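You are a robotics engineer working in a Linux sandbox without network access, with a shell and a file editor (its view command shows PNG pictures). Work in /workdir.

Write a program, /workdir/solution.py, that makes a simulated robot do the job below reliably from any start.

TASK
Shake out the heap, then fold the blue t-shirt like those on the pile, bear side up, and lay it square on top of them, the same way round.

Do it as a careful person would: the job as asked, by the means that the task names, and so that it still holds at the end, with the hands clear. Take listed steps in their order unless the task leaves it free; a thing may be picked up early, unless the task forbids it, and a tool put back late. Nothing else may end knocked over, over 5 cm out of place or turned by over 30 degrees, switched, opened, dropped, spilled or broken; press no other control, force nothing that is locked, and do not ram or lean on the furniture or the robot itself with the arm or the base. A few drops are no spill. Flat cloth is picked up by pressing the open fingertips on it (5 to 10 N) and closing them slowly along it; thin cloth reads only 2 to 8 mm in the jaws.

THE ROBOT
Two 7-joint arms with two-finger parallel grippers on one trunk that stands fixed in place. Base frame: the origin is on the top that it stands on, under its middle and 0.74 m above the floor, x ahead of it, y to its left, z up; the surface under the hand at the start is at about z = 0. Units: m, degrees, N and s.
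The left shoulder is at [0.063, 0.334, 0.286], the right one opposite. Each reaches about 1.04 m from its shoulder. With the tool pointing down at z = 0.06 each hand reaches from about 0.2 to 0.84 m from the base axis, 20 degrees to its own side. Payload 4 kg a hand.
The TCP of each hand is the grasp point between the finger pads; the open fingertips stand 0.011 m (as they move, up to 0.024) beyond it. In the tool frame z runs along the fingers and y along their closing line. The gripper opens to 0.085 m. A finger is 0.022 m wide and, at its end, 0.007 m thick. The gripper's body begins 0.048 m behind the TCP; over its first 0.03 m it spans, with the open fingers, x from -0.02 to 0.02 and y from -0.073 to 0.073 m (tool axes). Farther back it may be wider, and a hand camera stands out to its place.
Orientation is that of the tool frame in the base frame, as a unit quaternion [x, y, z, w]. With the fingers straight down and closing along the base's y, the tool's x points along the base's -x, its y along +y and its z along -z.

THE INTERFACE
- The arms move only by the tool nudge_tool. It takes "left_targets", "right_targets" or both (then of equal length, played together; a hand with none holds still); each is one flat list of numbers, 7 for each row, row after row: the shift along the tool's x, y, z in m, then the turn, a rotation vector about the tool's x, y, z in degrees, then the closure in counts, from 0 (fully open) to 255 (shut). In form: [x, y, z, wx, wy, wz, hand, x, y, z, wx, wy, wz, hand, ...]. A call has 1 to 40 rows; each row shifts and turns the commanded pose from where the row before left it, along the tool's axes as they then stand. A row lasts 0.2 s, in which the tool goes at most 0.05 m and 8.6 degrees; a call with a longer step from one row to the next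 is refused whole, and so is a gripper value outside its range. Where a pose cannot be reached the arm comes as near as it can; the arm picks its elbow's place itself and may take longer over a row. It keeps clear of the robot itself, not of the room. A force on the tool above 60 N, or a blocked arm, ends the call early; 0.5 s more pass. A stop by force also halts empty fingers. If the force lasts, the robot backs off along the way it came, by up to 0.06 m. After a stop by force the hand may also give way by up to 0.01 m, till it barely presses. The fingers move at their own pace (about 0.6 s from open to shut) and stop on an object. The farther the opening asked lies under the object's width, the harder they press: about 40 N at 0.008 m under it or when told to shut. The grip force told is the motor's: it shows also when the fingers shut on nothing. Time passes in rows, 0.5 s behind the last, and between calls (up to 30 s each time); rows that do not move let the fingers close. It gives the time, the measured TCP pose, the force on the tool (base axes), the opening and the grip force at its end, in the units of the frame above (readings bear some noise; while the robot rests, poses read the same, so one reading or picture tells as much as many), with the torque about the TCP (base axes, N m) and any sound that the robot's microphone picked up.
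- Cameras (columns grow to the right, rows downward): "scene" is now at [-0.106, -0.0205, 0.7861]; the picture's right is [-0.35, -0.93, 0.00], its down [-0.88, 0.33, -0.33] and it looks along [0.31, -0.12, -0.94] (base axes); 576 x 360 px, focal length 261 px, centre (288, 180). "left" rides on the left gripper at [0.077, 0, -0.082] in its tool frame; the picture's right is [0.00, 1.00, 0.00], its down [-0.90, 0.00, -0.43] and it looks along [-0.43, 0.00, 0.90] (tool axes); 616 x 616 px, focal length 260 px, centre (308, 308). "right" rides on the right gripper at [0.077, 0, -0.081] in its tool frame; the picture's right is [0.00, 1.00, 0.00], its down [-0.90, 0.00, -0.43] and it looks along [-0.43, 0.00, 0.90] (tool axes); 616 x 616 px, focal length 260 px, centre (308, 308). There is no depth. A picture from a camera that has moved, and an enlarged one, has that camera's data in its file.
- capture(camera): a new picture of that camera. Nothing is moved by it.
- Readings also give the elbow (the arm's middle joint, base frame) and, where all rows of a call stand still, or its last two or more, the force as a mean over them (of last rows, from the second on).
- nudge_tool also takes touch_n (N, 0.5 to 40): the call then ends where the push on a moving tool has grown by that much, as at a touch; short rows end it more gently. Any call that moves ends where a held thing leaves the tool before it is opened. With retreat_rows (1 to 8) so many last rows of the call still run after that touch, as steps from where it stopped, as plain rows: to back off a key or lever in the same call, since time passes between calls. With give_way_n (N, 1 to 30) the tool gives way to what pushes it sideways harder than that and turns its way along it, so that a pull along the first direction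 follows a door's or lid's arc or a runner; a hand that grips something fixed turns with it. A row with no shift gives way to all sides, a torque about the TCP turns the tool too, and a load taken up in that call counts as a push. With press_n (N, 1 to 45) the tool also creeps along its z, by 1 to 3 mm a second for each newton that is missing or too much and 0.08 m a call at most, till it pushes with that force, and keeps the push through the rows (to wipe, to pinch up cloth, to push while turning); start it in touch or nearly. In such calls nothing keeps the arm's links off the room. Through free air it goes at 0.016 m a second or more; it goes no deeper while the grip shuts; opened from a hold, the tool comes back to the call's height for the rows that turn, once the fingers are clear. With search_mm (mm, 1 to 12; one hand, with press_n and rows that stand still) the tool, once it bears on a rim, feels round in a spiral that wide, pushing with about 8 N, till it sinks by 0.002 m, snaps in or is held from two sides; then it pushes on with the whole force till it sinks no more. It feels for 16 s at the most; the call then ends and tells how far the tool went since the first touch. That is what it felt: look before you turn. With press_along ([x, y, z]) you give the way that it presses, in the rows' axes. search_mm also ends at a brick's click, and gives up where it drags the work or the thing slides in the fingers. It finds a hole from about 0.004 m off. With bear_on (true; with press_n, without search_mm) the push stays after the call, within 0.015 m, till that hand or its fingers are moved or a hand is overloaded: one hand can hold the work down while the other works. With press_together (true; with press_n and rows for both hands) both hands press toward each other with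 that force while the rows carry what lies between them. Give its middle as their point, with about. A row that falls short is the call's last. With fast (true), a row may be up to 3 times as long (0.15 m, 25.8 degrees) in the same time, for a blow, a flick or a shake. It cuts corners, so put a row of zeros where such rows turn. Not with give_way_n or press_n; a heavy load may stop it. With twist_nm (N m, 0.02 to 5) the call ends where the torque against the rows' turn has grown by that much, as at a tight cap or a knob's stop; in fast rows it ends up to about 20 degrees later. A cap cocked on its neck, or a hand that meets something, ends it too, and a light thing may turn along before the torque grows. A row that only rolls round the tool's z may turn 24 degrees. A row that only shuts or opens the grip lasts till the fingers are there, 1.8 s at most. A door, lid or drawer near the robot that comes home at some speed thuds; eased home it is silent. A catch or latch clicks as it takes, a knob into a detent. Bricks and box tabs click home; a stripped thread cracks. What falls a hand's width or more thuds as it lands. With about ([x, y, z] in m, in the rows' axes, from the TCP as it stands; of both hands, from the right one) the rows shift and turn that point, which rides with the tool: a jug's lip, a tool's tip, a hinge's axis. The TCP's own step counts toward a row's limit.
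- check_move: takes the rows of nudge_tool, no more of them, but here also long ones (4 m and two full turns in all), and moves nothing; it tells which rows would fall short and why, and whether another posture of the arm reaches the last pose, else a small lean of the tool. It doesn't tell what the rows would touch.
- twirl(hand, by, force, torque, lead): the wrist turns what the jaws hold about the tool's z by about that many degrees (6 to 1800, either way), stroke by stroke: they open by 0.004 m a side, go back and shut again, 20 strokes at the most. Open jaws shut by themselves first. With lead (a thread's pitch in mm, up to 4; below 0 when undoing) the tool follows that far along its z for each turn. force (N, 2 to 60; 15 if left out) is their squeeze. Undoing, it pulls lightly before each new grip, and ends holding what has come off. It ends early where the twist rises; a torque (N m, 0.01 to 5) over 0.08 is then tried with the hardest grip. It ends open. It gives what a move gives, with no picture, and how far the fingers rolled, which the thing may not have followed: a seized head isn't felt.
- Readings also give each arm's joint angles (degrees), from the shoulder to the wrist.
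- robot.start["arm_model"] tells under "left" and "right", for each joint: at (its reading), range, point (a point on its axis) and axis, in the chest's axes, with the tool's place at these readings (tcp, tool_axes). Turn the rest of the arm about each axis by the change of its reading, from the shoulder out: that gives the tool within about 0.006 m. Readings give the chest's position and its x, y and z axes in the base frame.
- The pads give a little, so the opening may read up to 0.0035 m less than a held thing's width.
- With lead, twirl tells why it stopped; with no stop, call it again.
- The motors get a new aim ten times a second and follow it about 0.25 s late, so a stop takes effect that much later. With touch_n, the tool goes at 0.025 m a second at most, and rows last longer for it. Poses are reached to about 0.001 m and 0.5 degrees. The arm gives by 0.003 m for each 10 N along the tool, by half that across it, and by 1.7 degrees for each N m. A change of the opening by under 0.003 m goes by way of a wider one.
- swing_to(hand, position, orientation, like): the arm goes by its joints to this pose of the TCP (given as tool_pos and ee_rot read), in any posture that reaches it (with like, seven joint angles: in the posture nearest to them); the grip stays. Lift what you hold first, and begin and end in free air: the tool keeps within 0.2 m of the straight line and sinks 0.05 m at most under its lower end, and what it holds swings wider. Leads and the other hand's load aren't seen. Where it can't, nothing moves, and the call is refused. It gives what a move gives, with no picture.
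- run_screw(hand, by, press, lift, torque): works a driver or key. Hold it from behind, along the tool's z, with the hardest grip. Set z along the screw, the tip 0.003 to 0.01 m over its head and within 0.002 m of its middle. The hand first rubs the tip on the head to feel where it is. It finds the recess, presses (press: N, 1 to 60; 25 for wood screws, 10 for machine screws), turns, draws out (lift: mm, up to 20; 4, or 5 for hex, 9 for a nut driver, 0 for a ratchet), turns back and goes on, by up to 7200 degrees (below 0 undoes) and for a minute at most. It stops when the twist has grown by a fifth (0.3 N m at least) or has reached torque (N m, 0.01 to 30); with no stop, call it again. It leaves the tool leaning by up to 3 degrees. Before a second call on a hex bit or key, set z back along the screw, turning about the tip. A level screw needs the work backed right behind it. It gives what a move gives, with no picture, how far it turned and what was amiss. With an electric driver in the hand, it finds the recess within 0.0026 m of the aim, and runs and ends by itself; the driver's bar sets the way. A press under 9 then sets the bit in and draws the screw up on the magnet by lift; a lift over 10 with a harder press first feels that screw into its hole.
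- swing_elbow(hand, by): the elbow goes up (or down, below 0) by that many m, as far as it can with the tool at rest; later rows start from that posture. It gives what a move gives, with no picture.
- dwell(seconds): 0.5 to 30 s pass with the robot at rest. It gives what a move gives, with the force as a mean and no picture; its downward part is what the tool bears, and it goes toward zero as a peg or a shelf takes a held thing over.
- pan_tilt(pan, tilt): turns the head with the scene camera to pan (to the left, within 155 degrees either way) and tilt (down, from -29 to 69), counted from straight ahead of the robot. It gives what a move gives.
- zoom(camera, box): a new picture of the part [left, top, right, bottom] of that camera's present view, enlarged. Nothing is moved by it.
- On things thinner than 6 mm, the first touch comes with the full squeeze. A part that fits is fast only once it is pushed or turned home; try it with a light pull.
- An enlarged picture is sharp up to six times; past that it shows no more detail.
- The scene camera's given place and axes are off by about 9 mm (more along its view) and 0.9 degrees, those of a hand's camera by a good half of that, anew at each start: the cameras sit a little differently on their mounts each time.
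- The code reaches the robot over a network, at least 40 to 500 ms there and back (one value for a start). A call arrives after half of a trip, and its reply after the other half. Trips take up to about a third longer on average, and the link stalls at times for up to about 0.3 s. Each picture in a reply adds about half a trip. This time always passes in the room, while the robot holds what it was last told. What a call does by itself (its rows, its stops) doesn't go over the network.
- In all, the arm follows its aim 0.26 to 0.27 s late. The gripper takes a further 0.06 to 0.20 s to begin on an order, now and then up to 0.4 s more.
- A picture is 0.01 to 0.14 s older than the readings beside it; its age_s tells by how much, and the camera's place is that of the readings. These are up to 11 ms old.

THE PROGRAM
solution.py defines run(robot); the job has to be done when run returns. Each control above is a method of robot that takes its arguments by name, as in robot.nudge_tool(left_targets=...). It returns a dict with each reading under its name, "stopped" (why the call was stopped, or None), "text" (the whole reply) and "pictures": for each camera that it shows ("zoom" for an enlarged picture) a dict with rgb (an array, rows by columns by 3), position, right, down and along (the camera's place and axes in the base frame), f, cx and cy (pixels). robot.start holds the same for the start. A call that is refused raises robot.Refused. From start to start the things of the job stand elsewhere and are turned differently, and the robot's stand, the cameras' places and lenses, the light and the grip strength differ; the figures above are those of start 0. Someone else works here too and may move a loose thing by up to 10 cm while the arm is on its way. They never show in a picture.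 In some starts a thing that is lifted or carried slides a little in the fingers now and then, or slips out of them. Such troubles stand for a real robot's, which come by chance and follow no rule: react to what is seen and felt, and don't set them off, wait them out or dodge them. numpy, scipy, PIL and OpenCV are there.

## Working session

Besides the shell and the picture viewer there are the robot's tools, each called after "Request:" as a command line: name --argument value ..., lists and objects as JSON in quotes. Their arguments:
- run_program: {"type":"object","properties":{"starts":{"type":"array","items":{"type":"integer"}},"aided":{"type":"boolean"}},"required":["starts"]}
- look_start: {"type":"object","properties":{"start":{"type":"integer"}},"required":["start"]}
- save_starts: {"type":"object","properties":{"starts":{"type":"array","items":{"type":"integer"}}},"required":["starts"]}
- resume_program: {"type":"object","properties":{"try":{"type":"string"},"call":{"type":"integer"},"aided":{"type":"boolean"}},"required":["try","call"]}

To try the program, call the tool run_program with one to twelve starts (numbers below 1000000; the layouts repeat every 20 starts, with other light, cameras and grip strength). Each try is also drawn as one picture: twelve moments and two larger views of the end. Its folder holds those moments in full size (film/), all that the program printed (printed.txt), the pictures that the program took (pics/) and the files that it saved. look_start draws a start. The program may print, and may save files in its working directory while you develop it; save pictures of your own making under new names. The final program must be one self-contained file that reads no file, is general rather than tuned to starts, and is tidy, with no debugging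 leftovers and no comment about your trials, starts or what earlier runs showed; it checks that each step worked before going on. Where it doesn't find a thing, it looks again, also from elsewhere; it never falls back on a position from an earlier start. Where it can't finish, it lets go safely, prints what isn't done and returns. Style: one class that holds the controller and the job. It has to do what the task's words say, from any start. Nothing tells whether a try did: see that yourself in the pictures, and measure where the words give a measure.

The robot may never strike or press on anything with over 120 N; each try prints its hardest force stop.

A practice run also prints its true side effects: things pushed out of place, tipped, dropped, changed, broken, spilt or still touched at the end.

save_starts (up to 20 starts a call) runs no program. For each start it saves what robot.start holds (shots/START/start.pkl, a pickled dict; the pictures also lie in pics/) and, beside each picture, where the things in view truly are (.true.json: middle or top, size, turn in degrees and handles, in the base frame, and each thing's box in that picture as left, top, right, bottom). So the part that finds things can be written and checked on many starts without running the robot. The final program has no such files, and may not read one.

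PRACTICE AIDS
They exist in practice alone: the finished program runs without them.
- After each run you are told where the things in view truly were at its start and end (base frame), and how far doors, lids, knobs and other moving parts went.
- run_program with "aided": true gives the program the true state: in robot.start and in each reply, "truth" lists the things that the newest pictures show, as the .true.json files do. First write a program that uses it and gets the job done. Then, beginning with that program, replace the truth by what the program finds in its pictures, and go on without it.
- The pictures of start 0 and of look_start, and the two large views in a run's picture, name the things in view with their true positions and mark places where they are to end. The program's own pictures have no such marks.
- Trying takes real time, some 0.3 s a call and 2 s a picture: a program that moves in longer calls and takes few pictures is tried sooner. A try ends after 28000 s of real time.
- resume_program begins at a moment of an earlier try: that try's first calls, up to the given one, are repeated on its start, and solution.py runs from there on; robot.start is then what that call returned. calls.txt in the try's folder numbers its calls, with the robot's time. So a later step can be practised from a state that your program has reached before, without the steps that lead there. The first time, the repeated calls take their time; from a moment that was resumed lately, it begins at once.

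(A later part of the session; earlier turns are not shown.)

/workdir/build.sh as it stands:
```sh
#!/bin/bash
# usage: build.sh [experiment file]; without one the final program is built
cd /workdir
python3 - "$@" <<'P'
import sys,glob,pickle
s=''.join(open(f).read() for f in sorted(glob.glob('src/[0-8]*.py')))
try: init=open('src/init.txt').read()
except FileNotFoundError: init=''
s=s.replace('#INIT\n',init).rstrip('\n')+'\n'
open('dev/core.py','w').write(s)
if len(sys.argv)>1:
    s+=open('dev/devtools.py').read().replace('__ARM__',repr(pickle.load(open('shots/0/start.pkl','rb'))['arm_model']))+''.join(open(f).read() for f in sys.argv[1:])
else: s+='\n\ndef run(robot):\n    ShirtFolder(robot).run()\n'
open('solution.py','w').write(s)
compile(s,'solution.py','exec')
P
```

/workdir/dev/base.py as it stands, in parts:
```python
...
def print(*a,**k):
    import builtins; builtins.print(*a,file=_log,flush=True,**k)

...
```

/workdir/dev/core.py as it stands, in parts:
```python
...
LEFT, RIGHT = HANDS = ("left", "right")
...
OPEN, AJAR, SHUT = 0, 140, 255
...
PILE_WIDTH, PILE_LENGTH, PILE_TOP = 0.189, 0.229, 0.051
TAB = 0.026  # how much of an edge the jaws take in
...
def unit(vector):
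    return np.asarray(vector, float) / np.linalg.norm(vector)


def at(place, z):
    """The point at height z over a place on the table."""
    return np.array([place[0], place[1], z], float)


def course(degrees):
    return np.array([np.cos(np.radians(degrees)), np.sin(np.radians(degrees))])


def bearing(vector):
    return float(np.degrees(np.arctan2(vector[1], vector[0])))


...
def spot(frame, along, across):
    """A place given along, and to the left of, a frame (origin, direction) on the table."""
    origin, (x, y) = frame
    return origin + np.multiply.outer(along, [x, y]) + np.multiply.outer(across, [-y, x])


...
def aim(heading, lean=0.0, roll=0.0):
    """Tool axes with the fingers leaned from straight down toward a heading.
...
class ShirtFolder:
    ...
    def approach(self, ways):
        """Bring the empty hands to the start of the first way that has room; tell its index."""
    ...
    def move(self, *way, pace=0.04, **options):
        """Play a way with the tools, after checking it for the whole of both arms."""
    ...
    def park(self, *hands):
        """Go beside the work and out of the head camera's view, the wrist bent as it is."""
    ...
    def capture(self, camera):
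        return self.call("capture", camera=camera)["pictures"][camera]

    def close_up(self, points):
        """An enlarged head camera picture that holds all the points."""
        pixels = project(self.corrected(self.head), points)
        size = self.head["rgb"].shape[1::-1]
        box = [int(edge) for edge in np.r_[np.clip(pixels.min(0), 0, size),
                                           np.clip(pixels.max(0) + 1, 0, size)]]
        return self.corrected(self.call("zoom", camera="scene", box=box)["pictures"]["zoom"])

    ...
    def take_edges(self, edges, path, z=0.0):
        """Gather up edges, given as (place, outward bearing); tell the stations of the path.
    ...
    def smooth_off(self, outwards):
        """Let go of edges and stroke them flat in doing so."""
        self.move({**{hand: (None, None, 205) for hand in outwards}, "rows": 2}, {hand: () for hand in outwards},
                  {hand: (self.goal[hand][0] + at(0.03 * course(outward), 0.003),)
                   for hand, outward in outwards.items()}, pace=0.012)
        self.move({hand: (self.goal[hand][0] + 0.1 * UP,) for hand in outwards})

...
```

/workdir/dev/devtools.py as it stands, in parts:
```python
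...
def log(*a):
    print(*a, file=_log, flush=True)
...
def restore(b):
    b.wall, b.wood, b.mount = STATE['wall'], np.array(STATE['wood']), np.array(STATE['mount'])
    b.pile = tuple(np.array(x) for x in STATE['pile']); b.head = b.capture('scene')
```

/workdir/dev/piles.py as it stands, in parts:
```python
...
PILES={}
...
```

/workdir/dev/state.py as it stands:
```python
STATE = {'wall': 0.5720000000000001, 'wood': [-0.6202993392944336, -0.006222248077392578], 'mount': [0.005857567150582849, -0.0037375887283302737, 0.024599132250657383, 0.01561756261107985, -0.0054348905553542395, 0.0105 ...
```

```bash
cd /workdir && cat src/30_vision.py && cat src/40_handle.py
```

```text
    # ------------------------------------------------------------------ seeing

    def corrected(self, picture, mount=None):
        """A head camera picture with the camera's true seat on its mount worked in."""
        mount = self.mount if mount is None else mount
        axes = np.array([picture["right"], picture["down"], picture["along"]]).T
        right, down, along = (axes @ Rotation.from_rotvec(mount[3:]).as_matrix()).T
        return dict(picture, position=picture["position"] + axes @ mount[:3],
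                    right=right, down=down, along=along)

    def capture(self, camera):
        return self.call("capture", camera=camera)["pictures"][camera]

    def close_up(self, points):
        """An enlarged head camera picture that holds all the points."""
        pixels = project(self.corrected(self.head), points)
        size = self.head["rgb"].shape[1::-1]
        box = [int(edge) for edge in np.r_[np.clip(pixels.min(0), 0, size),
                                           np.clip(pixels.max(0) + 1, 0, size)]]
        return self.corrected(self.call("zoom", camera="scene", box=box)["pictures"]["zoom"])

    @staticmethod
    def tints(rgb):
        """Blueness and redness, both independent of brightness."""
        red, green, blue = np.moveaxis(np.log(cv2.GaussianBlur(rgb.astype(np.float32), (0, 0), 0.8) + 5), -1, 0)
        return np.dstack([blue - red, red - 1.6 * green + 0.6 * blue])

    def survey(self):
        """Learn the table's colour in this light and find the wall; tell where wood is bare."""
        self.head = self.capture("scene")
        rgb = from_above(self.corrected(self.head))
        tints = self.tints(rgb)
        middle = tints[(np.abs(GRID - [0.2, -0.1]) < [0.25, 0.4]).all(-1) & rgb.all(-1)]
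        self.wood = np.median(middle[middle[:, 0] < np.percentile(middle[:, 0], 10) + 0.25], axis=0)
        bare = (tints[..., 0] - self.wood[0] < 0.22) & rgb.all(-1)
        edge = bare[:-12] & bare[5:-7] & ~bare[6:-6] & ~bare[12:] & rgb.all(-1)[12:]
        ahead = GRID[6:-6, 0, 0]
        votes = ndimage.gaussian_filter1d(edge.sum(1) * 1.0 * (ahead > 0.4), 2.5)
        if votes.max() < 6:
            raise Trouble("the table's far edge is not to be seen")
        self.wall = float(ahead[votes.argmax()])
        return bare

    def sight_fingertips(self, hand):
        """Find a shut hand's fingertips in a close-up: (picture, their place, their pixel)."""
        place, axes = self.measured(hand)
        tip = place + FINGERTIP * axes[:, 2]
        picture = self.close_up(tip + 0.09 * np.vstack([np.eye(3), -np.eye(3)]))

        def block(half_x, half_y, start, end):
            corners = [place + axes @ [x, y, z] for x in (-half_x, half_x)
                       for y in (-half_y, half_y) for z in (start, end)]
            hull = cv2.convexHull(np.round(16 * (project(picture, corners) - 0.5)).astype(np.int32))
            return cv2.fillConvexPoly(np.zeros(red.shape, np.float32), hull, 1.0, shift=4)

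        red = cv2.GaussianBlur(picture["rgb"][..., 0].astype(np.float32), (0, 0), 1)
        grey = (self.tints(picture["rgb"])[..., 0] - self.wood[0] - 0.1) / 0.15
        dark = np.clip(np.maximum((0.65 - red / np.median(red)) / 0.2, grey), 0, 1)
        pattern = 2 * block(0.011, 0.007, 0.0, 0.024) - block(0.017, 0.013, 0.004, 0.032)
        left, top, width, height = cv2.boundingRect((pattern != 0).astype(np.uint8))
        match = cv2.matchTemplate(dark, pattern[top:top + height, left:left + width], cv2.TM_CCORR)
        rows, columns = np.indices(match.shape)
        leeway = 0.05 * picture["f"] / np.linalg.norm(tip - picture["position"])
        match[np.hypot(columns - left, rows - top) > leeway] = 0
        row, column = np.unravel_index(match.argmax(), match.shape)
        return picture, tip, project(picture, tip) + [column - left, row - top]

    def calibrate(self, bare):
        """Find the head camera's seat by showing it the fingertips over bare wood."""
        spots = GRID[ndimage.distance_transform_edt(bare) * CELL > 0.1]
        sights = []
        far = self.wall - 0.13
        for wishes in ([(far, 0.2), (far, -0.35)], [(0.18, 0.1), (0.3, -0.33)], [(0.4, 0.05), (0.4, -0.25)]):
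            for hand, wish in zip(HANDS, wishes):
                place = spots[np.linalg.norm(spots - wish, axis=1).argmin()]
                ways = [[{hand: (at(place, z), aim(heading * SIDE[hand], 35), SHUT)} for z in (0.14, 0.05)]
                        for heading in (-85, -105, -125, -145, -65)]
                try:
                    way = ways[self.approach(ways)]
                    self.move(*way, {hand: (), "rows": 3})
                except Trouble:
                    continue
                sights.append(self.sight_fingertips(hand))
                self.move(way[0])
        if len(sights) < 4:
            raise Trouble("the head camera could not be calibrated")

        def misses(mount):
            return np.concatenate([(project(self.corrected(picture, mount), tip) - pixel)
                                   / picture["f"] / 0.002 for picture, tip, pixel in sights])

        def residuals(mount):
            return np.r_[np.arcsinh(misses(mount)), mount / [0.01, 0.01, 0.015, 0.016, 0.016, 0.016]]

        self.mount = optimize.least_squares(residuals, np.zeros(6), x_scale=0.01).x
        self.note("calibration", self.mount, misses(self.mount))

    def cloth_in(self, rgb, allowed):
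        """Masks of the shirt and of its bear in a map."""
        blueness, redness = np.moveaxis(self.tints(rgb) - self.wood, -1, 0)
        core = morph((blueness > 0.72) & allowed & rgb.all(-1), cv2.MORPH_OPEN, 1)
        blue = morph(core, cv2.MORPH_DILATE, 2) & (blueness > 0.5)
        orange = morph((cv2.GaussianBlur(redness, (0, 0), 1.2) > 0.075) & (blueness < 0.4),
                       cv2.MORPH_OPEN, 2)
        near = ndimage.binary_fill_holes(morph(blue, cv2.MORPH_CLOSE, 30))
        mask = largest(ndimage.binary_fill_holes(morph(blue | orange & near, cv2.MORPH_CLOSE, 2)))
        return mask, orange & mask

    def look(self):
        """Take the hands out of the way and map the shirt as it lies on the table."""
        self.park()
        picture = self.close_up([(x, y, 0) for x in (-0.08, self.wall + 0.02) for y in (-0.5, 0.38)])
        rgb = from_above(picture, 0.004)
        mask, bear = self.cloth_in(rgb, (GRID[..., 0] < self.wall + 0.03)
                                   & (np.linalg.norm(GRID - self.pile[0], axis=-1) > 0.2))
        self.note_map(rgb, mask, bear)
        if mask.sum() * CELL ** 2 < 0.008:
            raise Trouble("the shirt is not to be seen")
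        return dict(mask=mask, bear=bear, outline=outline_of(mask), rgb=rgb,
                    middle=GRID[mask].mean(0), area=mask.sum() * CELL ** 2)

    @staticmethod
    def body_of(shirt, width=WIDTH):
        """The hem's middle and the way to the neck, if the lower body lies flat; else None."""
        mask = shirt["mask"]
        depth = CELL * (ndimage.distance_transform_edt(mask) - ndimage.distance_transform_edt(~mask))
        rim = np.array([(0, across) for across in np.linspace(-0.42, 0.42, 16) * width]
                       + [(along, side * width / 2) for side in (1, -1)
                          for along in np.linspace(0.03, 0.18, 10)])

        def misses(pose):
            return sample(depth, spot((pose[:2], course(pose[2])), *rim.T))

        tips, fits = [corner[0] for corner in corners_of(shirt["outline"])], []
        for a, b in ((a, b) for a in tips for b in tips):
            heading = bearing(b - a) + 90
            if abs(np.linalg.norm(b - a) - width) < 0.06 and (shirt["middle"] - a) @ course(heading) > 0.08:
                fits.append(optimize.least_squares(misses, [*(a + b) / 2, heading], loss="soft_l1",
                                                   f_scale=0.006, x_scale=[0.01, 0.01, 3]))
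        best = min(fits, key=lambda fit: fit.cost, default=None)
        if best is None or np.percentile(np.abs(best.fun), 85) > 0.018:
            return None
        return best.x[:2], course(best.x[2])

    def look_hanging(self):
        """How far the shirt hangs down between the hands, and how much bear (m²) it shows."""
        left, right = (self.fingertips(hand) for hand in HANDS)
        drop = np.arange(0, left[2] + 0.06, CELL)
        across = np.linspace(left, right, int(np.linalg.norm(left - right) / CELL))
        plane = across - drop[:, None, None] * UP
        picture = self.close_up([plane[i, j] + offset for i in (0, -1) for j in (0, -1)
                                 for offset in ([0, 0.08, 0.05], [0, -0.08, 0])])
        mask, bear = self.cloth_in(colours_at(picture, plane), True)
        if not mask.any():
            raise Trouble("nothing hangs between the hands")
        return drop[mask.any(1)].max(), bear[drop > 0.08].sum() * CELL ** 2

    # ------------------------------------------------------------------ handling cloth

    def descent(self, places, headings, z=0.0):
        """The two stations, high and low, by which hands come down on places."""
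        low = self.station({hand: at(place, z + 0.012) for hand, place in places.items()}, headings, True)
        return [{hand: (place + 0.1 * UP, axes) for hand, (place, axes) in low.items()}, low]

    def pinch(self, ways, opening=AJAR, drift=None):
        """Pinch the cloth where the first workable way comes down; tell that way's index.

        A hand with a drift moves by it as the jaws close, so that one finger can stay put.
        """
        index = self.approach(ways)
        high, low = ways[index][:2]
        still = {hand: () for hand in low}
        self.move({hand: (*pose, opening) for hand, pose in high.items()}, low)
        shut = {hand: (pose[0] + at((drift or {}).get(hand, (0, 0)), 0), None, SHUT)
                for hand, pose in low.items()}
        self.move(dict(still, rows=2), dict(shut, rows=5), still, press_n=6)
        self.check_hold(*low)
        return index

    def check_hold(self, *hands):
        for hand in hands:
            if not self.holds(hand):
                raise Trouble(f"the {hand} hand holds no cloth")

    def let_go(self, *hands):
        """Open the jaws a little and rise from the cloth."""
        self.move({**{hand: (None, None, 180) for hand in hands}, "rows": 2},
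                  {hand: () for hand in hands},
                  {hand: (self.goal[hand][0] + 0.1 * UP * (self.goal[hand][0][2] < 0.15),) for hand in hands})

    def shake(self, hands, stroke, times):
        targets = {}
        for hand in hands:
            step = np.asarray(stroke) @ self.goal[hand][1]
            targets[hand + "_targets"] = [float(number) for sign in (1, 0, -1, 0) * times
                                          for number in (*sign * step, 0, 0, 0, SHUT)]
        if self.call("nudge_tool", fast=True, **targets)["stopped"]:
            self.goal.update({hand: self.measured(hand) for hand in hands})
        self.check_hold(*hands)

    def middle(self, z):
        """A point over the middle of the free part of the table."""
        return np.array([min(self.wall - 0.23, 0.42), -0.06, z])

    def draw_out(self, shirt):
        """Lift the shirt by one tip, shake it loose and trail it across the free table."""
        tips = sorted(corners_of(shirt["outline"]), reverse=True,
                      key=lambda c: np.linalg.norm(c[0] - shirt["middle"]) + 0.0005 * c[2] + 0.3 * c[0][0])
        grips = [(tip + 0.024 * inward, bearing(inward)) for tip, inward, _ in tips[:5]]
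        grips += [(shirt["middle"], heading) for heading in (0, 45, 90, 135)]
        ways = []
        for place, inward in grips:
            for hand in (RIGHT, LEFT):
                for heading in (inward, inward + 180):
                    carry = {hand: min((90, -90), key=lambda h: abs(wrap(h - heading)))}
                    stops = [self.middle(z) + [0.02, SIDE[hand] * y, 0] for y, z in
                             ((0, 0.32), (-0.04, 0.5), (-0.2, 0.48), (0, 0.25), (0.2, 0.05), (0.25, 0.02))]
                    ways.append(self.descent({hand: place}, {hand: heading})
                                + [self.station({hand: at(place, 0.18)}, {hand: heading})]
                                + [self.station({hand: stop}, carry) for stop in stops])
        way = ways[self.pinch(ways)]
        hands = list(way[0])
        self.move(*way[2:5])
        self.shake(hands, [0, 0, -0.1], 2)
        self.move(dict(way[5], pace=0.02), *way[6:])
        self.let_go(*hands)

    def pair(self, middle, span, facing, cameras):
        """A station with the hands a span apart, the left one toward the bearing facing."""
        offset = at(course(facing), 0) * span / 2
        return self.station({LEFT: middle + offset, RIGHT: middle - offset},
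                            {hand: facing + cameras[hand] for hand in HANDS})

    def laying(self, span, cameras, length):
        """Stations that lay hanging cloth down, the hands going toward the wall."""
        last = self.middle(0.014)
        last[0] = min(self.wall - 0.08, last[0] + length / 2)
        first = np.array([max(last[0] - length - 0.06, 0.11), last[1], length])
        return [self.pair(stop, span, 90, cameras) for stop in np.linspace(first, last, 5)]

    def hoist(self, places, span):
        """Take the shirt up at two places, pull it taut and shake it; tell the grip."""
        left, right = sorted(places, key=lambda place: -place[1])
        facing, gap = bearing(left - right), np.linalg.norm(left - right)
        top, span = self.middle(0.43), max(span, gap)
        choices = [dict(zip(HANDS, turns)) for turns in ((0, 180), (180, 0), (0, 0), (180, 180))]
        ways = [self.descent({LEFT: left, RIGHT: right}, {hand: facing + cameras[hand] for hand in HANDS})
                + [self.pair(at((left + right) / 2, 0.16), gap, facing, cameras),
                   self.pair(top, gap, 90, cameras), self.pair(top, span, 90, cameras)]
                + self.laying(span, cameras, 0.4) for cameras in choices]
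        index = self.pinch(ways)
        cameras = choices[index]
        self.move(*ways[index][2:4])
        self.check_hold(*HANDS)
        self.move(self.pair(top, span + 0.06, 90, cameras), pace=0.005, touch_n=2.5)
        self.check_hold(*HANDS)
        span = np.linalg.norm(self.fingertips(LEFT) - self.fingertips(RIGHT)) - 0.02
        self.move(self.pair(top, span, 90, cameras))
        self.shake(HANDS, [0.07, 0, -0.04], 2)
        return span, cameras

    def shake_out(self, places, span):
        span, cameras = self.hoist(places, span)
        self.call("dwell", seconds=0.5)
        length, bear = self.look_hanging()
        self.note("hanging", span, length, bear)
        self.move(*self.laying(span, cameras, min(length, 0.41)), pace=0.035)
        self.let_go(*HANDS)

    def take_edges(self, edges, path, z=0.0):
        """Gather up edges, given as (place, outward bearing); tell the stations of the path.

        The path lists (fingertip places, turns of the jaws since the pinch) for the hands.
        """
        ways = []
        for sides in itertools.product((90, -90), repeat=len(edges)):
            headings = {hand: edges[hand][1] + side for hand, side in zip(edges, sides)}
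            starts = {hand: place - (TAB - 0.017) * course(outward) for hand, (place, outward) in edges.items()}
            ways.append(self.descent(starts, headings, z) + [
                self.station(places, {hand: headings[hand] + turns[hand] for hand in edges})
                for places, turns in path])
        return ways[self.pinch(ways, drift={hand: -0.017 * course(edges[hand][1]) for hand in edges})][2:]

    @staticmethod
    def arc(edges, crease, height, land):
        """The path on which held edges go over a crease (a frame), and the edges as they land."""
        landed, path = {}, []
        for hand, (place, outward) in edges.items():
            along, across = within(crease, place)
            landed[hand] = spot(crease, along, -across), 2 * bearing(crease[1]) - outward
        for angle in np.radians([40, 75, 110, 145, 180]):
            share, places, turns = (1 - np.cos(angle)) / 2, {}, {}
            for hand in edges:
                start, end = (place - TAB * course(outward) for place, outward in (edges[hand], landed[hand]))
                rise = height * np.linalg.norm(end - start) * np.sin(angle)
                places[hand] = at(start + share * (end - start), land + rise)
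                turns[hand] = share * wrap(landed[hand][1] + 180 - edges[hand][1])
            path.append((places, turns))
        return path, landed

    def smooth_off(self, outwards):
        """Let go of edges and stroke them flat in doing so."""
        self.move({**{hand: (None, None, 205) for hand in outwards}, "rows": 2}, {hand: () for hand in outwards},
                  {hand: (self.goal[hand][0] + at(0.03 * course(outward), 0.003),)
                   for hand, outward in outwards.items()}, pace=0.012)
        self.move({hand: (self.goal[hand][0] + 0.1 * UP,) for hand in outwards})

    def slide_path(self, fold, short):
        """The path that slides the package by its fold up onto the pile, but for a last stretch."""
        neck = bearing(self.pile[1])
        before = spot(self.pile, PILE_LENGTH / 2 + 0.05, 0)
        lane = max(0.29, before[0] + 0.05)
        stops = [(spot(fold, TAB - 0.02, -0.02), bearing(fold[1]) + 15, 0.025),
                 ((lane, fold[0][1] - 0.13), 45, 0.025),
                 ((lane, before[1] + 0.13), 45, 0.025),
                 ((before + [lane, before[1] + 0.06]) / 2, neck / 2 + 15, 0.05),
                 (before, neck, PILE_TOP + 0.045)]
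        last = short + TAB - PILE_LENGTH / 2
        stops += [(spot(self.pile, along, 0), neck, PILE_TOP + z) for along, z in
                  zip(np.linspace(PILE_LENGTH / 2, last, 3), (0.05, 0.045, 0.022))]
        return [({hand: at(spot((np.array(place), course(heading)), 0, SIDE[hand] * 0.065), z) for hand in HANDS},
                 {hand: heading - bearing(fold[1]) for hand in HANDS}) for place, heading, z in stops]
```

```bash
cd /workdir && cat dev/devtools.py dev/e7.py dev/e8.py dev/e11.py dev/fake.py dev/piles.py dev/lg.sh dev/st.sh dev/maps.py dev/pics.py
```

```text
import time, pickle, traceback
_log = open('log.txt', 'w')
def log(*a):
    print(*a, file=_log, flush=True)
np.set_printoptions(precision=3, suppress=True, linewidth=200)
ARM = __ARM__
class Dev(ShirtFolder):
    n = 0
    def __init__(s, robot):
        if 'arm_model' not in robot.start: robot.start['arm_model'] = ARM
        super().__init__(robot)
        for h in HANDS:
            w = s.state[h + '_gripper_width']; s.grip[h] = SHUT if s.state[h + '_finger_force'] > 5 else int(np.clip(255 * (1 - w / 0.085), 0, 255))
    def call(s, name, **k):
        t = time.time()
        try: o = super().call(name, **k)
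        except s.robot.Refused as e:
            s.n += 1; log(f'[{s.n}] REFUSED', name, e); raise
        s.n += 1
        msg = f"[{s.n}] {name} real {time.time()-t:.1f} t={s.state['t']} " + '<'.join(f.name for f in traceback.extract_stack()[::-1][1:5] if f.name not in ('move', 'swing', 'travel','run','main','<module>'))
        if o.get('stopped'): msg += ' STOP ' + o['stopped']
        for h in HANDS:
            if k.get('hand') == h or h + '_targets' in k:
                msg += f" | {h[0]} {s.state[h+'_tool_pos']} w {s.state[h+'_gripper_width']} F {s.state[h+'_ft_force']} q {np.round(s.state[h+'_joint angles']).astype(int).tolist()} m {float(s.margin(h, s.joints(h))):.3f}"
                if name == 'nudge_tool': msg += f" e {np.linalg.norm(s.measured(h)[0]-s.goal[h][0])*1000:.1f}"
                if 'like' in k: msg += f" dq {np.abs(np.array(k['like'])-s.state[h+'_joint angles']).max():.0f}"
        for line in o['text'].split('\n'):
            if any(w in line for w in ('leant', 'hardest', 'sound', 'heard', 'short')): msg += ' !! ' + line
        log(msg)
        if 'truth' in o and name in ('capture', 'zoom'):
            t = s.truth()
            if t: log('   truth', {k: t.get(k) for k in ('own_corners', 'neck', 'lies_open', 'top_z')})
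        return o
    def note(s, *a): log('   NOTE', *a)
    def note_map(s, rgb, mask, bear):
        pickle.dump(dict(png=cv2.imencode('.png', rgb)[1], mask=np.packbits(mask), bear=np.packbits(bear), truth=s.state.get('truth'), wall=s.wall, wood=s.wood, mount=s.mount, pile=s.pile), open(f'map{s.n:03d}.pkl', 'wb'))
    def truth(s, name='blue t-shirt'):
        for t in s.state.get('truth', []):
            if t['name'] == name: return t
    def plan(s, way):
        t = time.process_time(); r = super().plan(way); log(f'   plan room {r[1]:.3f} cpu {time.process_time()-t:.2f}'); return r
    def route(s, h, e, w):
        t = time.process_time(); r = super().route(h, e, w)
        if len(r) > 1: log(f'   route {len(r)} cpu {time.process_time()-t:.2f}')
        return r
def run(robot):
    b = Dev(robot)
    try: main(b)
    except Exception: log(traceback.format_exc()); print(traceback.format_exc()[-300:])
def restore(b):
    b.wall, b.wood, b.mount = STATE['wall'], np.array(STATE['wood']), np.array(STATE['mount'])
    b.pile = tuple(np.array(x) for x in STATE['pile']); b.head = b.capture('scene')
def main(b):
    b.call('pan_tilt',pan=-5,tilt=60)
    b.survey(); log('wall',b.wall)
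    for h in HANDS: b.duck(h)
    b.park()
    b.calibrate(b.survey()); b.survey(); log('wall',b.wall)
    t=b.truth('folded blue t-shirt'); b.pile=(np.array(t['centre'][:2]) if t else np.array([0.1,-0.58]),)
    b.draw_out(b.look())
    s=b.look(); c=corners_of(s['outline'])
    p,q=max(((p,q) for p in c for q in c),key=lambda x:np.linalg.norm(x[0][0]-x[1][0]))
    b.shake_out([k[0]+0.026*k[1] for k in (p,q)],0.47)
    s=b.look(); t=b.truth()
    H=np.array(t['own_corners'])[:2,:2]
    b.shake_out([h+0.018*unit(s['middle']-h) for h in H],0.28)
    b.look()
def main(b):
    restore(b)
    s=b.look(); f=b.body_of(s); log('frame',f)
    for hand in HANDS:
        side=-SIDE[hand]
        al,ac=within(f,s['outline']); k=np.argmax(side*ac+0.25*al-9*(al<0.2)); sa,st=al[k]-0.012,side*ac[k]
        log('sleeve',sa,st)
        P={hand:(0.018,WIDTH/2),OTHER[hand]:(sa,st)}
        b.lay_over({h:spot(f,a,side*(t-0.013)) for h,(a,t) in P.items()},{h:spot(f,a,side*(0.189-(t-0.028))) for h,(a,t) in P.items()},bearing(-f[1]),{h:spot(f,0,-side*0.015)-f[0] for h in HANDS})
        s=b.look()
    b.lay_over({h:spot(f,0.018,-SIDE[h]*0.07) for h in HANDS},{h:spot(f,0.37,-SIDE[h]*0.07) for h in HANDS},bearing(-f[1]))
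    s=b.look()
def side_view(b,hand,target,pos):
    z=unit(target-pos); h=bearing(z); ln=np.degrees(np.arccos(-z[2]))+25
    try:
        b.approach([[{hand:(pos,aim(h,ln))}]]); b.move({hand:(None,None,OPEN)}); b.capture(hand)
    except Trouble as t: log(t)
def main(b):
    restore(b); b.pile=(np.array([0.001,-0.635]),course(9))
    s=b.look(); f=b.body_of(s,0.195); o=s['outline']; log(f)
    edges={}
    for h in HANDS:
        out=bearing(f[1])-SIDE[h]*55; edges[h]=(o[np.argmax(o@course(out))],out)
    log(edges)
    held={h:p-TAB*course(a) for h,(p,a) in edges.items()}; zero={h:0 for h in HANDS}
    lift=({h:at(p,0.1) for h,p in held.items()},zero)
    moved={h:(p+0.04*f[1],a) for h,(p,a) in edges.items()}
    path,landed=b.arc(moved,(spot(f,0.04+0.175,0),course(bearing(f[1])+90)),0.28,0.022)
    w=b.take_edges(edges,[lift]+path[1:])
    b.move(w[0],pace=0.025); b.close_up([(x, y, 0) for x in (0.05, 0.6) for y in (-0.3, 0.2)])
    b.move(*w[1:],pace=0.025); b.smooth_off({h:landed[h][1] for h in HANDS})
    s=b.look(); o=s['outline']
    side_view(b,LEFT,at(s['middle'],0),at(s['middle']+[-0.03,0.22],0.1))
    y=s['middle'][1]; fold=(np.array([o[np.abs(o[:,1]-y)<0.07,0].min()+0.003,y]),-f[1])
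    edges={h:(spot(fold,0,SIDE[h]*0.065),bearing(f[1])) for h in HANDS}
    short=0.15
    w=b.take_edges(edges,b.slide_path(fold,short))
    b.call('pan_tilt',pan=-50,tilt=55); b.head=b.capture('scene')
    def shot(): b.close_up(at(b.goal[RIGHT][0],0.02)+0.28*np.array([[1,1,0],[-.4,-.4,0],[1,-.4,0],[-.4,1,0]]))
    b.move(*w[:3],pace=0.025); shot()
    b.move(*w[3:],pace=0.025); shot()
    b.let_go(*HANDS); b.park(LEFT)
    side_view(b,RIGHT,at(spot(b.pile,0.1,0),0),at(spot(b.pile,0.2,-0.03),0.22))
import pickle, numpy as np
from core import *
np.set_printoptions(precision=3,suppress=True,linewidth=200)
class Fake:
    class Refused(Exception): pass
    def __init__(s,i=13): s.start=pickle.load(open(f'/workdir/shots/{i}/start.pkl','rb'))
def make(wall=0.58,cls=ShirtFolder):
    b=cls(Fake()); b.wall=wall
    for h in HANDS: b.state[h+'_joint angles']=[-78,63,-100,100,62,94,110]
    return b
def lean(R): return np.degrees(np.arccos(-R[2,2])).round(), round(bearing(R[:,2]))
def why(b,way):
    post,room=b.plan(way)
    if post is None: return 'none'
    if room>0.005: return '%.3f'%room
    rows=b.trace(way[0],way,0.045); out=[]; B={}
    for h in rows:
        P,r=b.rehearse(h,post[h][None],rows[h]); P=P[:,0]; balls=B[h]=b.balls(h,P); low,high=b.arms[h]['range']; w=len(ARM_BALLS)-3; hg=balls[...,2]-RADII
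        terms=dict(shelf=b.shelf_gaps(balls)-0.015,wall=b.wall-balls[...,0]-RADII-0.012,low=hg[:,3:w+1]-0.08,floor=2*hg[:,w:],post=b.gap(balls,RADII,POST[:,:3],POST[:,3])[:,None]-0.01,own=b.gap(balls[:,w:],RADII[w:],balls[:,:6],RADII[:6])[:,None]-0.015,joint=0.15*(np.minimum(P-low,high-P)-0.05))
        if r[0]==-1: out.append(h[0]+':unsound')
        for k,v in terms.items():
            if v.min()<0.005:
                i,j=np.unravel_index(v.argmin(),v.shape); out.append(f'{h[0]}:{k}{j}@{i}/{len(P)}={v.min():.3f}')
    if len(B)==2:
        g=b.arm_gap(B[LEFT],B[RIGHT])
        if g.min()<0.005: out.append(f'arms@{g.argmin()}={g.min():.3f}')
    return '%.3f '%room+' '.join(out)
class Dry(ShirtFolder):
    def pinch(s,ways,**k):
        s.res=[why(s,w) for w in ways]; s.ways=ways
        s.k=int(np.argmax([float(r.split()[0]) if r!='none' else -9 for r in s.res])); s.best=s.res[s.k]
        return s.k
import json,glob,numpy as np
from core import course
PILES={}
for i in range(20):
    T=[t for f in glob.glob(f'/workdir/shots/{i}/pics/*.true.json') for t in (lambda j:j if isinstance(j,list) else j.get('things',j))(json.load(open(f)))]
    f=max((t for t in T if t['name']=='folded blue t-shirt'),key=lambda t:t['centre'][2],default=None)
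    h=next(t for t in T if t['name']=='blue t-shirt')
    if f: PILES[i]=(round(h['centre'][0]*20)/20+0.522,np.array(f['centre'][:2]),f['yaw']+90)
PILES[5]=(0.572,np.array([0.001,-0.635]),9.)
#!/bin/bash
# compact log of a try
grep -v "plan room\|swing_to.*\(park\|approach\)\|^   route" /workdir/runs/$1/log.txt | sed -n "/${2:-calibration}/,\$p" | grep -v "^  File\|^    " | sed 's/ real [0-9.]*//; s/ q \[[^]]*\]//g; s/stopped in row/row/; s/; the commanded pose[^|]*//; s/the force on the tool changed by as much as was asked/touch/; s/own_corners/C/' | cut -c1-${3:-260}
#!/bin/bash
# writes dev/state.py from a try's last map
cd /workdir; python3 -c "
import pickle,glob,numpy as np
d=pickle.load(open(sorted(glob.glob('runs/$1/map*.pkl'))[-1],'rb'))
print('STATE =',dict(wall=d['wall'],wood=d['wood'].tolist(),mount=d['mount'].tolist(),pile=[np.array(x).tolist() for x in d['pile']]))" > dev/state.py
import sys,glob,pickle,numpy as np,cv2,os
sys.path.insert(0,'/workdir/dev')
from core import *
import util
def load(f):
    d=pickle.load(open(f,'rb')); d['rgb']=cv2.imdecode(d['png'],1)
    for k in ('mask','bear'): d[k]=np.unpackbits(d[k])[:MAP_SHAPE[0]*MAP_SHAPE[1]].reshape(MAP_SHAPE)>0
    d['name']=f.split('/')[-2].replace('start','s')+':'+os.path.basename(f)[3:6]
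    return d
def view(d,scale=1.0,x0=0.0,x1=0.72,y0=-0.42,y1=0.34,extra=None,rim=True):
    im=d['rgb'][...,::-1]
    i0,j0=((np.array([x0,y0])-ORIGIN)/CELL).round().astype(int); i1,j1=((np.array([x1,y1])-ORIGIN)/CELL).round().astype(int)
    im=cv2.resize(im[i0:i1,j0:j1][::-1,::-1],None,fx=scale,fy=scale,interpolation=cv2.INTER_CUBIC if scale>1 else cv2.INTER_AREA)
    px=lambda p:(int(((y1-p[1])/CELL-.5)*scale),int(((x1-p[0])/CELL-.5)*scale))
    if rim and d['mask'].any():
        o=outline_of(d['mask'])
        for p in o[::2]: cv2.circle(im,px(p),0,(0,255,255),-1)
    for t in d.get('truth') or []:
        if t['name']=='blue t-shirt':
            for k,c in enumerate(t['own_corners']): cv2.circle(im,px(c),3,(0,0,255) if k<2 else (0,200,0),1)
            cv2.circle(im,px(t['neck']),3,(255,0,255),1)
    if extra: extra(im,px)
    cv2.putText(im,d['name'],(2,im.shape[0]-4),0,0.4,(255,255,255),1)
    return im
if __name__=='__main__':
    fs=[f for a in sys.argv[3:] for f in sorted(glob.glob(f'/workdir/runs/{a}/map*.pkl') if '/' not in a else glob.glob(f'/workdir/runs/{a}.pkl'))]
    util.sheet([view(load(f),float(sys.argv[1])) for f in fs],int(sys.argv[2]),'/workdir/pics/a.png')
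import sys,glob,cv2; sys.path.insert(0,'/workdir/dev'); import util
n=int(sys.argv[1]); size=int(sys.argv[2]); ims=[]
for g in sys.argv[3:]:
    for f in sorted(glob.glob('/workdir/runs/'+g)):
        im=cv2.imread(f); k=size/max(im.shape[:2]); im=cv2.resize(im,None,fx=k,fy=k,interpolation=cv2.INTER_AREA)
        cv2.putText(im,f.split('/')[3].replace('start','s')+' '+f.split('/')[-1][:3],(2,12),0,0.4,(0,255,255),1); ims.append(im)
util.sheet(ims,n,'/workdir/pics/a.png')
```

View /workdir/start0/pics/000_scene.png

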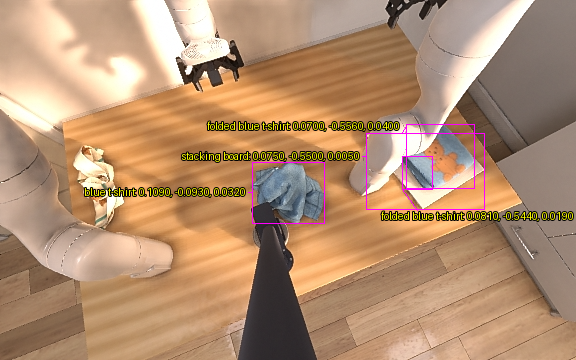

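```bash
cd /workdir && ls runs runs/015_start5 runs/015_start5/pics runs/015_start5/film; cat shots/0/pics/000_scene.true.json | head -c 3000; tail -5 runs/015_start5/calls.txt; python3 -c "
import sys; sys.path.insert(0,'dev')
from piles import *
for k,v in sorted(PILES.items()): print(k,v)"
```

```text
runs:
002_start1
003_start0
004_start0
004_start13
005_start2
006_start2
006_start22
006_start42
006_start62
007_start22
008_start22
009_start12
009_start14
009_start17
009_start3
009_start5
009_start7
010_start0
010_start1
010_start13
010_start14
010_start2
010_start5
011_start0
011_start1
011_start13
011_start14
011_start2
011_start3
011_start5
011_start9
012_start5
013_start5
014_start5
015_start5

runs/015_start5:
calls.txt
film
film.png
log.txt
map002.pkl
map044.pkl
pics
printed.txt
solution.py

runs/015_start5/film:
00_246s.png
01_276s.png
02_291s.png
03_326s.png
04_347s.png
05_366s.png
06_407s.png
07_431s.png
08_478s.png
09_516s.png
10_543s.png
11_578s.png

runs/015_start5/pics:
198_zoom.json
198_zoom.png
199_scene.json
199_scene.png
200_zoom.json
200_zoom.png
230_zoom.json
230_zoom.png
246_zoom.json
246_zoom.png
279_scene.json
279_scene.png
281_zoom.json
281_zoom.png
283_zoom.json
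283_zoom.png
306_right.json
306_right.png
{"time_s": 0.0, "things": [{"name": "blue t-shirt", "centre": [0.109, -0.093, 0.032], "corners": [[-0.008, -0.141, 0.008], [0.065, -0.191, 0.002], [0.209, -0.022, 0.004], [0.16, 0.008, 0.004]], "top_z": 0.111, "own_corners": [[0.105, -0.014, 0.001], [0.114, -0.086, 0.001], [0.011, -0.142, 0.001], [0.186, -0.038, 0.001]], "lies_open": 0.2, "neck": [0.087, -0.177, 0.005], "box": [252, 162, 324, 223]}, {"name": "folded blue t-shirt", "centre": [0.07, -0.556, 0.04], "size": [0.189, 0.229, 0.021], "yaw": -79.0, "tilt": 0, "foot_top_z": [0.03, 0.051], "box": [406, 124, 474, 188]}, {"name": "folded blue t-shirt", "centre": [0.081, -0.544, 0.019], "size": [0.189, 0.229, 0.021], "yaw": -82.0, "tilt": 0, "foot_top_z": [0.007, 0.031], "box": [402, 156, 432, 189]}, {"name": "stacking board", "centre": [0.075, -0.55, 0.005], "size": [0.25, 0.29, 0.009], "yaw": -81.0, "tilt": 0, "foot_top_z": [0.0, 0.009], "box": [366, 133, 484, 209]}]}253 569.5 s swing_to
254 574.2 s swing_to
255 576.4 s swing_to
256 578.0 s nudge_tool
257 578.2 s capture
0 (0.622, array([ 0.07 , -0.556]), 11.0)
1 (0.5720000000000001, array([-0.011, -0.568]), -22.0)
2 (0.722, array([ 0.253, -0.599]), 21.0)
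3 (0.722, array([ 0.246, -0.612]), -29.0)
5 (0.572, array([ 0.001, -0.635]), 9.0)
6 (0.722, array([ 0.194, -0.617]), 27.0)
7 (0.5720000000000001, array([-0.027, -0.576]), 15.0)
8 (0.622, array([ 0.077, -0.575]), -9.0)
9 (0.622, array([ 0.072, -0.561]), 17.0)
10 (0.622, array([ 0.082, -0.535]), 0.0)
11 (0.5720000000000001, array([ 0.067, -0.559]), 1.0)
13 (0.5720000000000001, array([ 0.074, -0.551]), 14.0)
14 (0.672, array([ 0.194, -0.525]), -1.0)
15 (0.5720000000000001, array([-0.007, -0.575]), 3.0)
16 (0.722, array([ 0.135, -0.613]), 25.0)
17 (0.5720000000000001, array([ 0.091, -0.591]), 18.0)
18 (0.5720000000000001, array([-0.012, -0.594]), -21.0)
```

View /workdir/runs/015_start5/film.png

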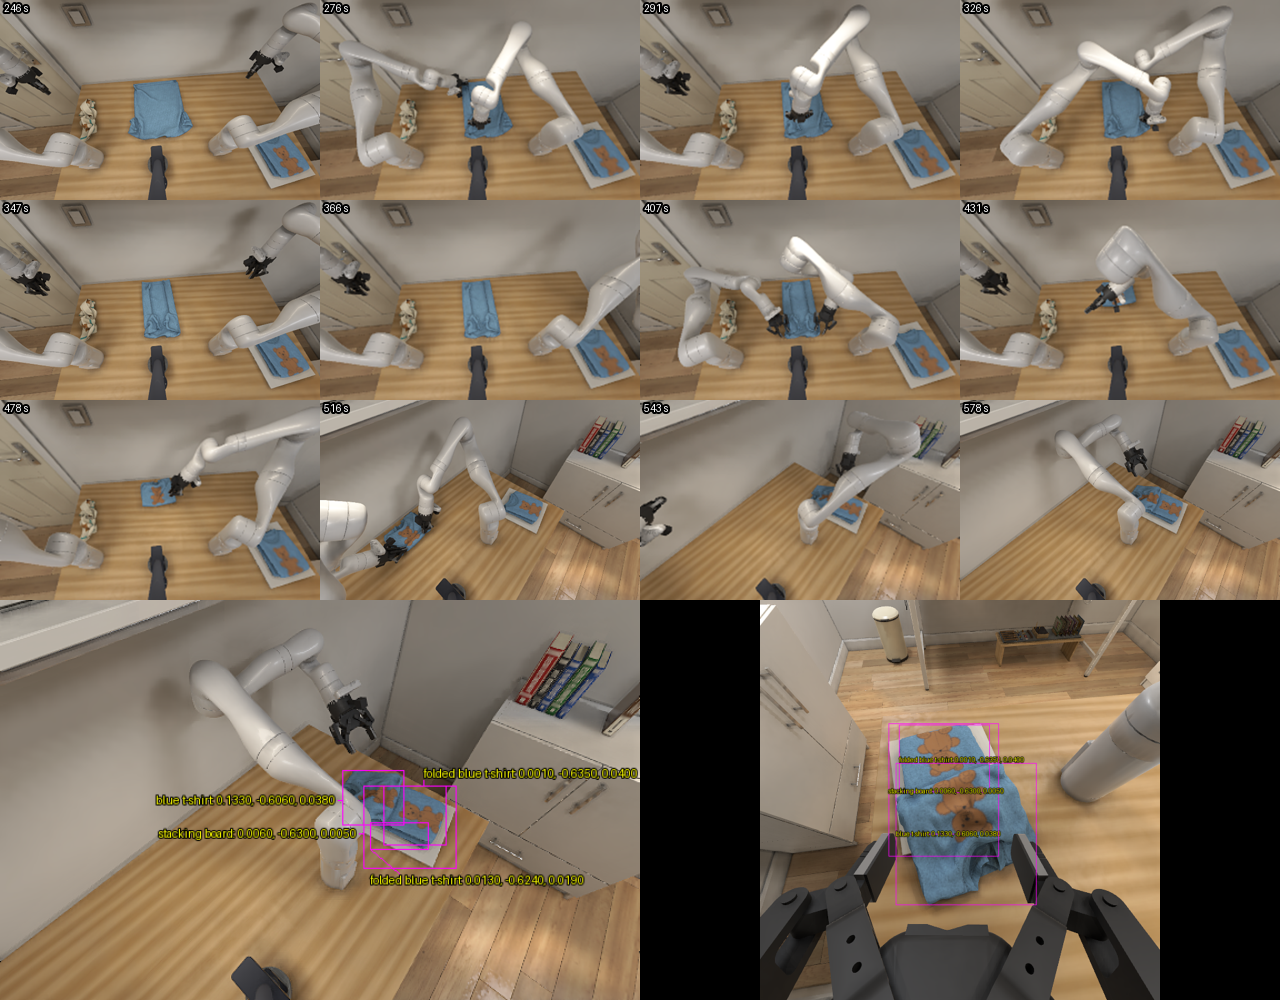

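```bash
cd /workdir && python3 dev/pics.py 3 620 '015_start5/pics/2[0348]*zoom.png' '015_start5/pics/306*.png'; cat runs/015_start5/printed.txt
```

```text
(no output)
```

View /workdir/pics/a.png

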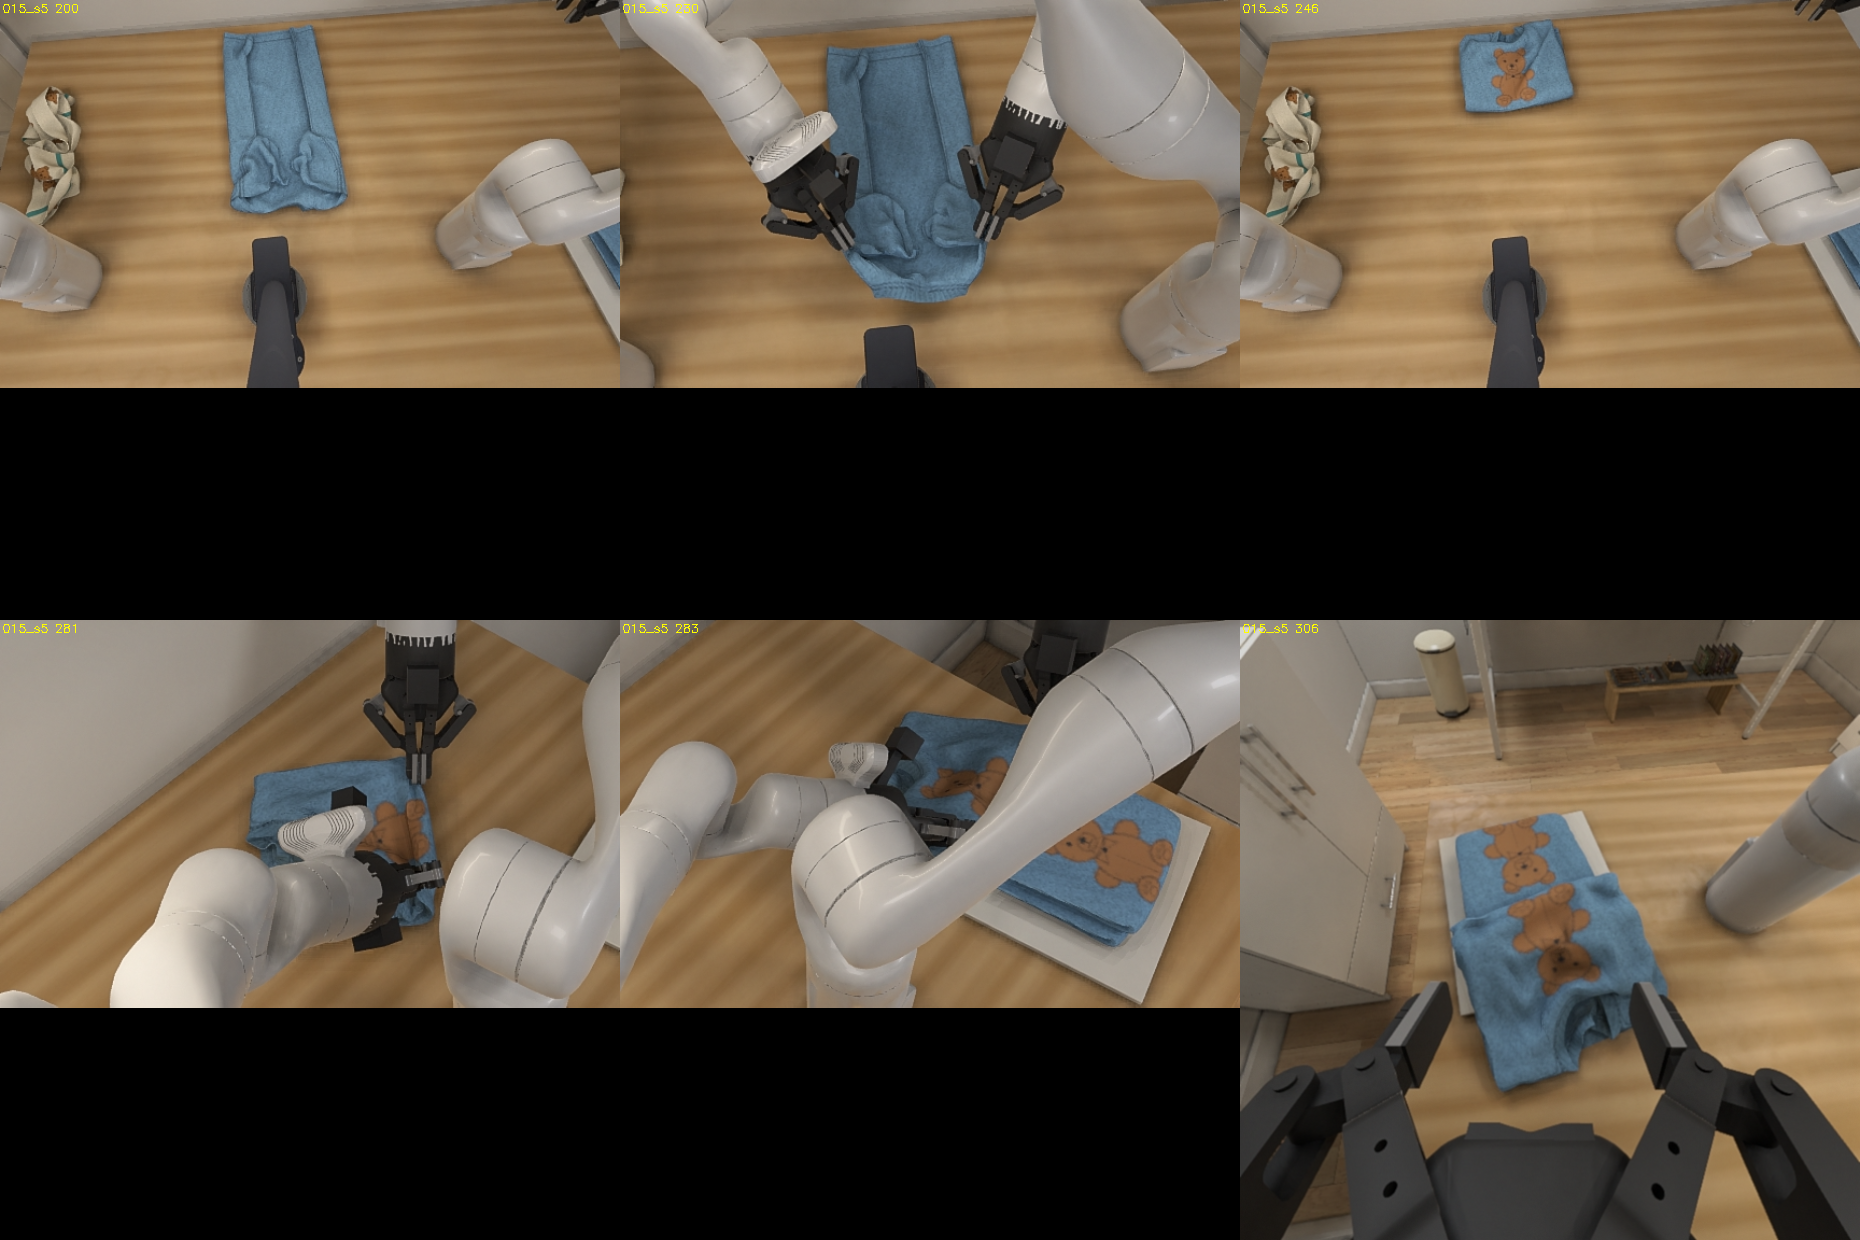

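```bash
cd /workdir && cat > dev/e12.py <<'E'
def side_view(b,hand,target,pos):
    z=unit(target-pos); h=bearing(z); ln=np.degrees(np.arccos(-z[2]))+25
    try:
        b.approach([[{hand:(pos,aim(h,ln))}]]); b.move({hand:(None,None,OPEN)}); b.capture(hand)
    except Trouble as t: log(t)
def top_view(b):
    n=bearing(b.pile[1])
    for al,z,ln in ((0.2,0.3,45),(0.1,0.35,25)):
        try:
            b.approach([[{RIGHT:(at(spot(b.pile,al,0),z),aim(n+180,ln))}]]); b.move({RIGHT:(None,None,OPEN)}); b.capture(RIGHT)
        except Trouble as t: log(t)
def main(b):
    restore(b); b.pile=(np.array([0.001,-0.635]),course(9))
    out=bearing(-b.pile[1]); e=0.15-PILE_LENGTH/2
    path=[({RIGHT:at(spot(b.pile,a+TAB,0),PILE_TOP+z)},{RIGHT:0}) for a,z in ((e-0.015,0.018),(-PILE_LENGTH/2,0.018))]
    w=b.take_edges({RIGHT:(spot(b.pile,e,0),out)},path,z=PILE_TOP+0.012)
    b.capture(RIGHT)
    b.move(*w,pace=0.015)
    b.smooth_off({RIGHT:out})
    top_view(b)
    b.park(RIGHT); b.close_up(at(b.pile[0],0.02)+0.2*np.array([[1,1,0],[-1,-1,0],[1,-1,0],[-1,1,0]]))
E
dev/st.sh 015_start5; ./build.sh dev/state.py dev/e12.py
```

```text
(no output)
```

Request:
resume_program --try "015_start5" --call 257 --aided true

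```text
start 5: the program ran to its end; ended at 595 s after 9 calls; force stops 0; side effects: tee is still touched; picture: runs/016_start5/film.png
truly, at the start (base frame, m): blue t-shirt middle [0.041, -0.137, 0.032], its own corners (two of the hem, then the upper outer ends) [[0.046, -0.216, 0.001], [0.036, -0.144, 0.001], [0.139, -0.088, 0.001], [-0.036, -0.192, 0.001]], the middle of its top edge [0.063, -0.053, 0.005], 21% lying open
truly, at the end (base frame, m): blue t-shirt middle [0.132, -0.612, 0.038], its own corners (two of the hem, then the upper outer ends) [[0.197, -0.555, 0.006], [0.222, -0.659, 0.009], [0.151, -0.646, 0.017], [0.113, -0.568, 0.051]], the middle of its top edge [0.198, -0.599, 0.029], 28% lying open; folded blue t-shirt middle [0.001, -0.635, 0.04], turned -81.0 degrees; folded blue t-shirt middle [0.013, -0.624, 0.019], turned -83.0 degrees; stacking board middle [0.006, -0.63, 0.005], turned -82.0 degrees; guest towel middle [0.297, 0.399, 0.023], its own corners [[0.422, 0.428, 0.001], [0.309, 0.441, 0.004], [0.151, 0.456, 0.003], [0.284, 0.357, 0.017]], 18% lying open
^^^^^^^^^^^^^^^^^^^^^^^^^^^^^^^^^^^^^^^^^^^^^^^^^^^^^^^^^
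  File "solution.py", line 750, in pinch
    self.check_hold(*low)
    ~~~~~~~~~~~~~~~^^^^^^
  File "solution.py", line 756, in check_hold
    raise Trouble(f"the {hand} hand holds no cloth")
<run_path>.Trouble: the right hand holds no cloth
```

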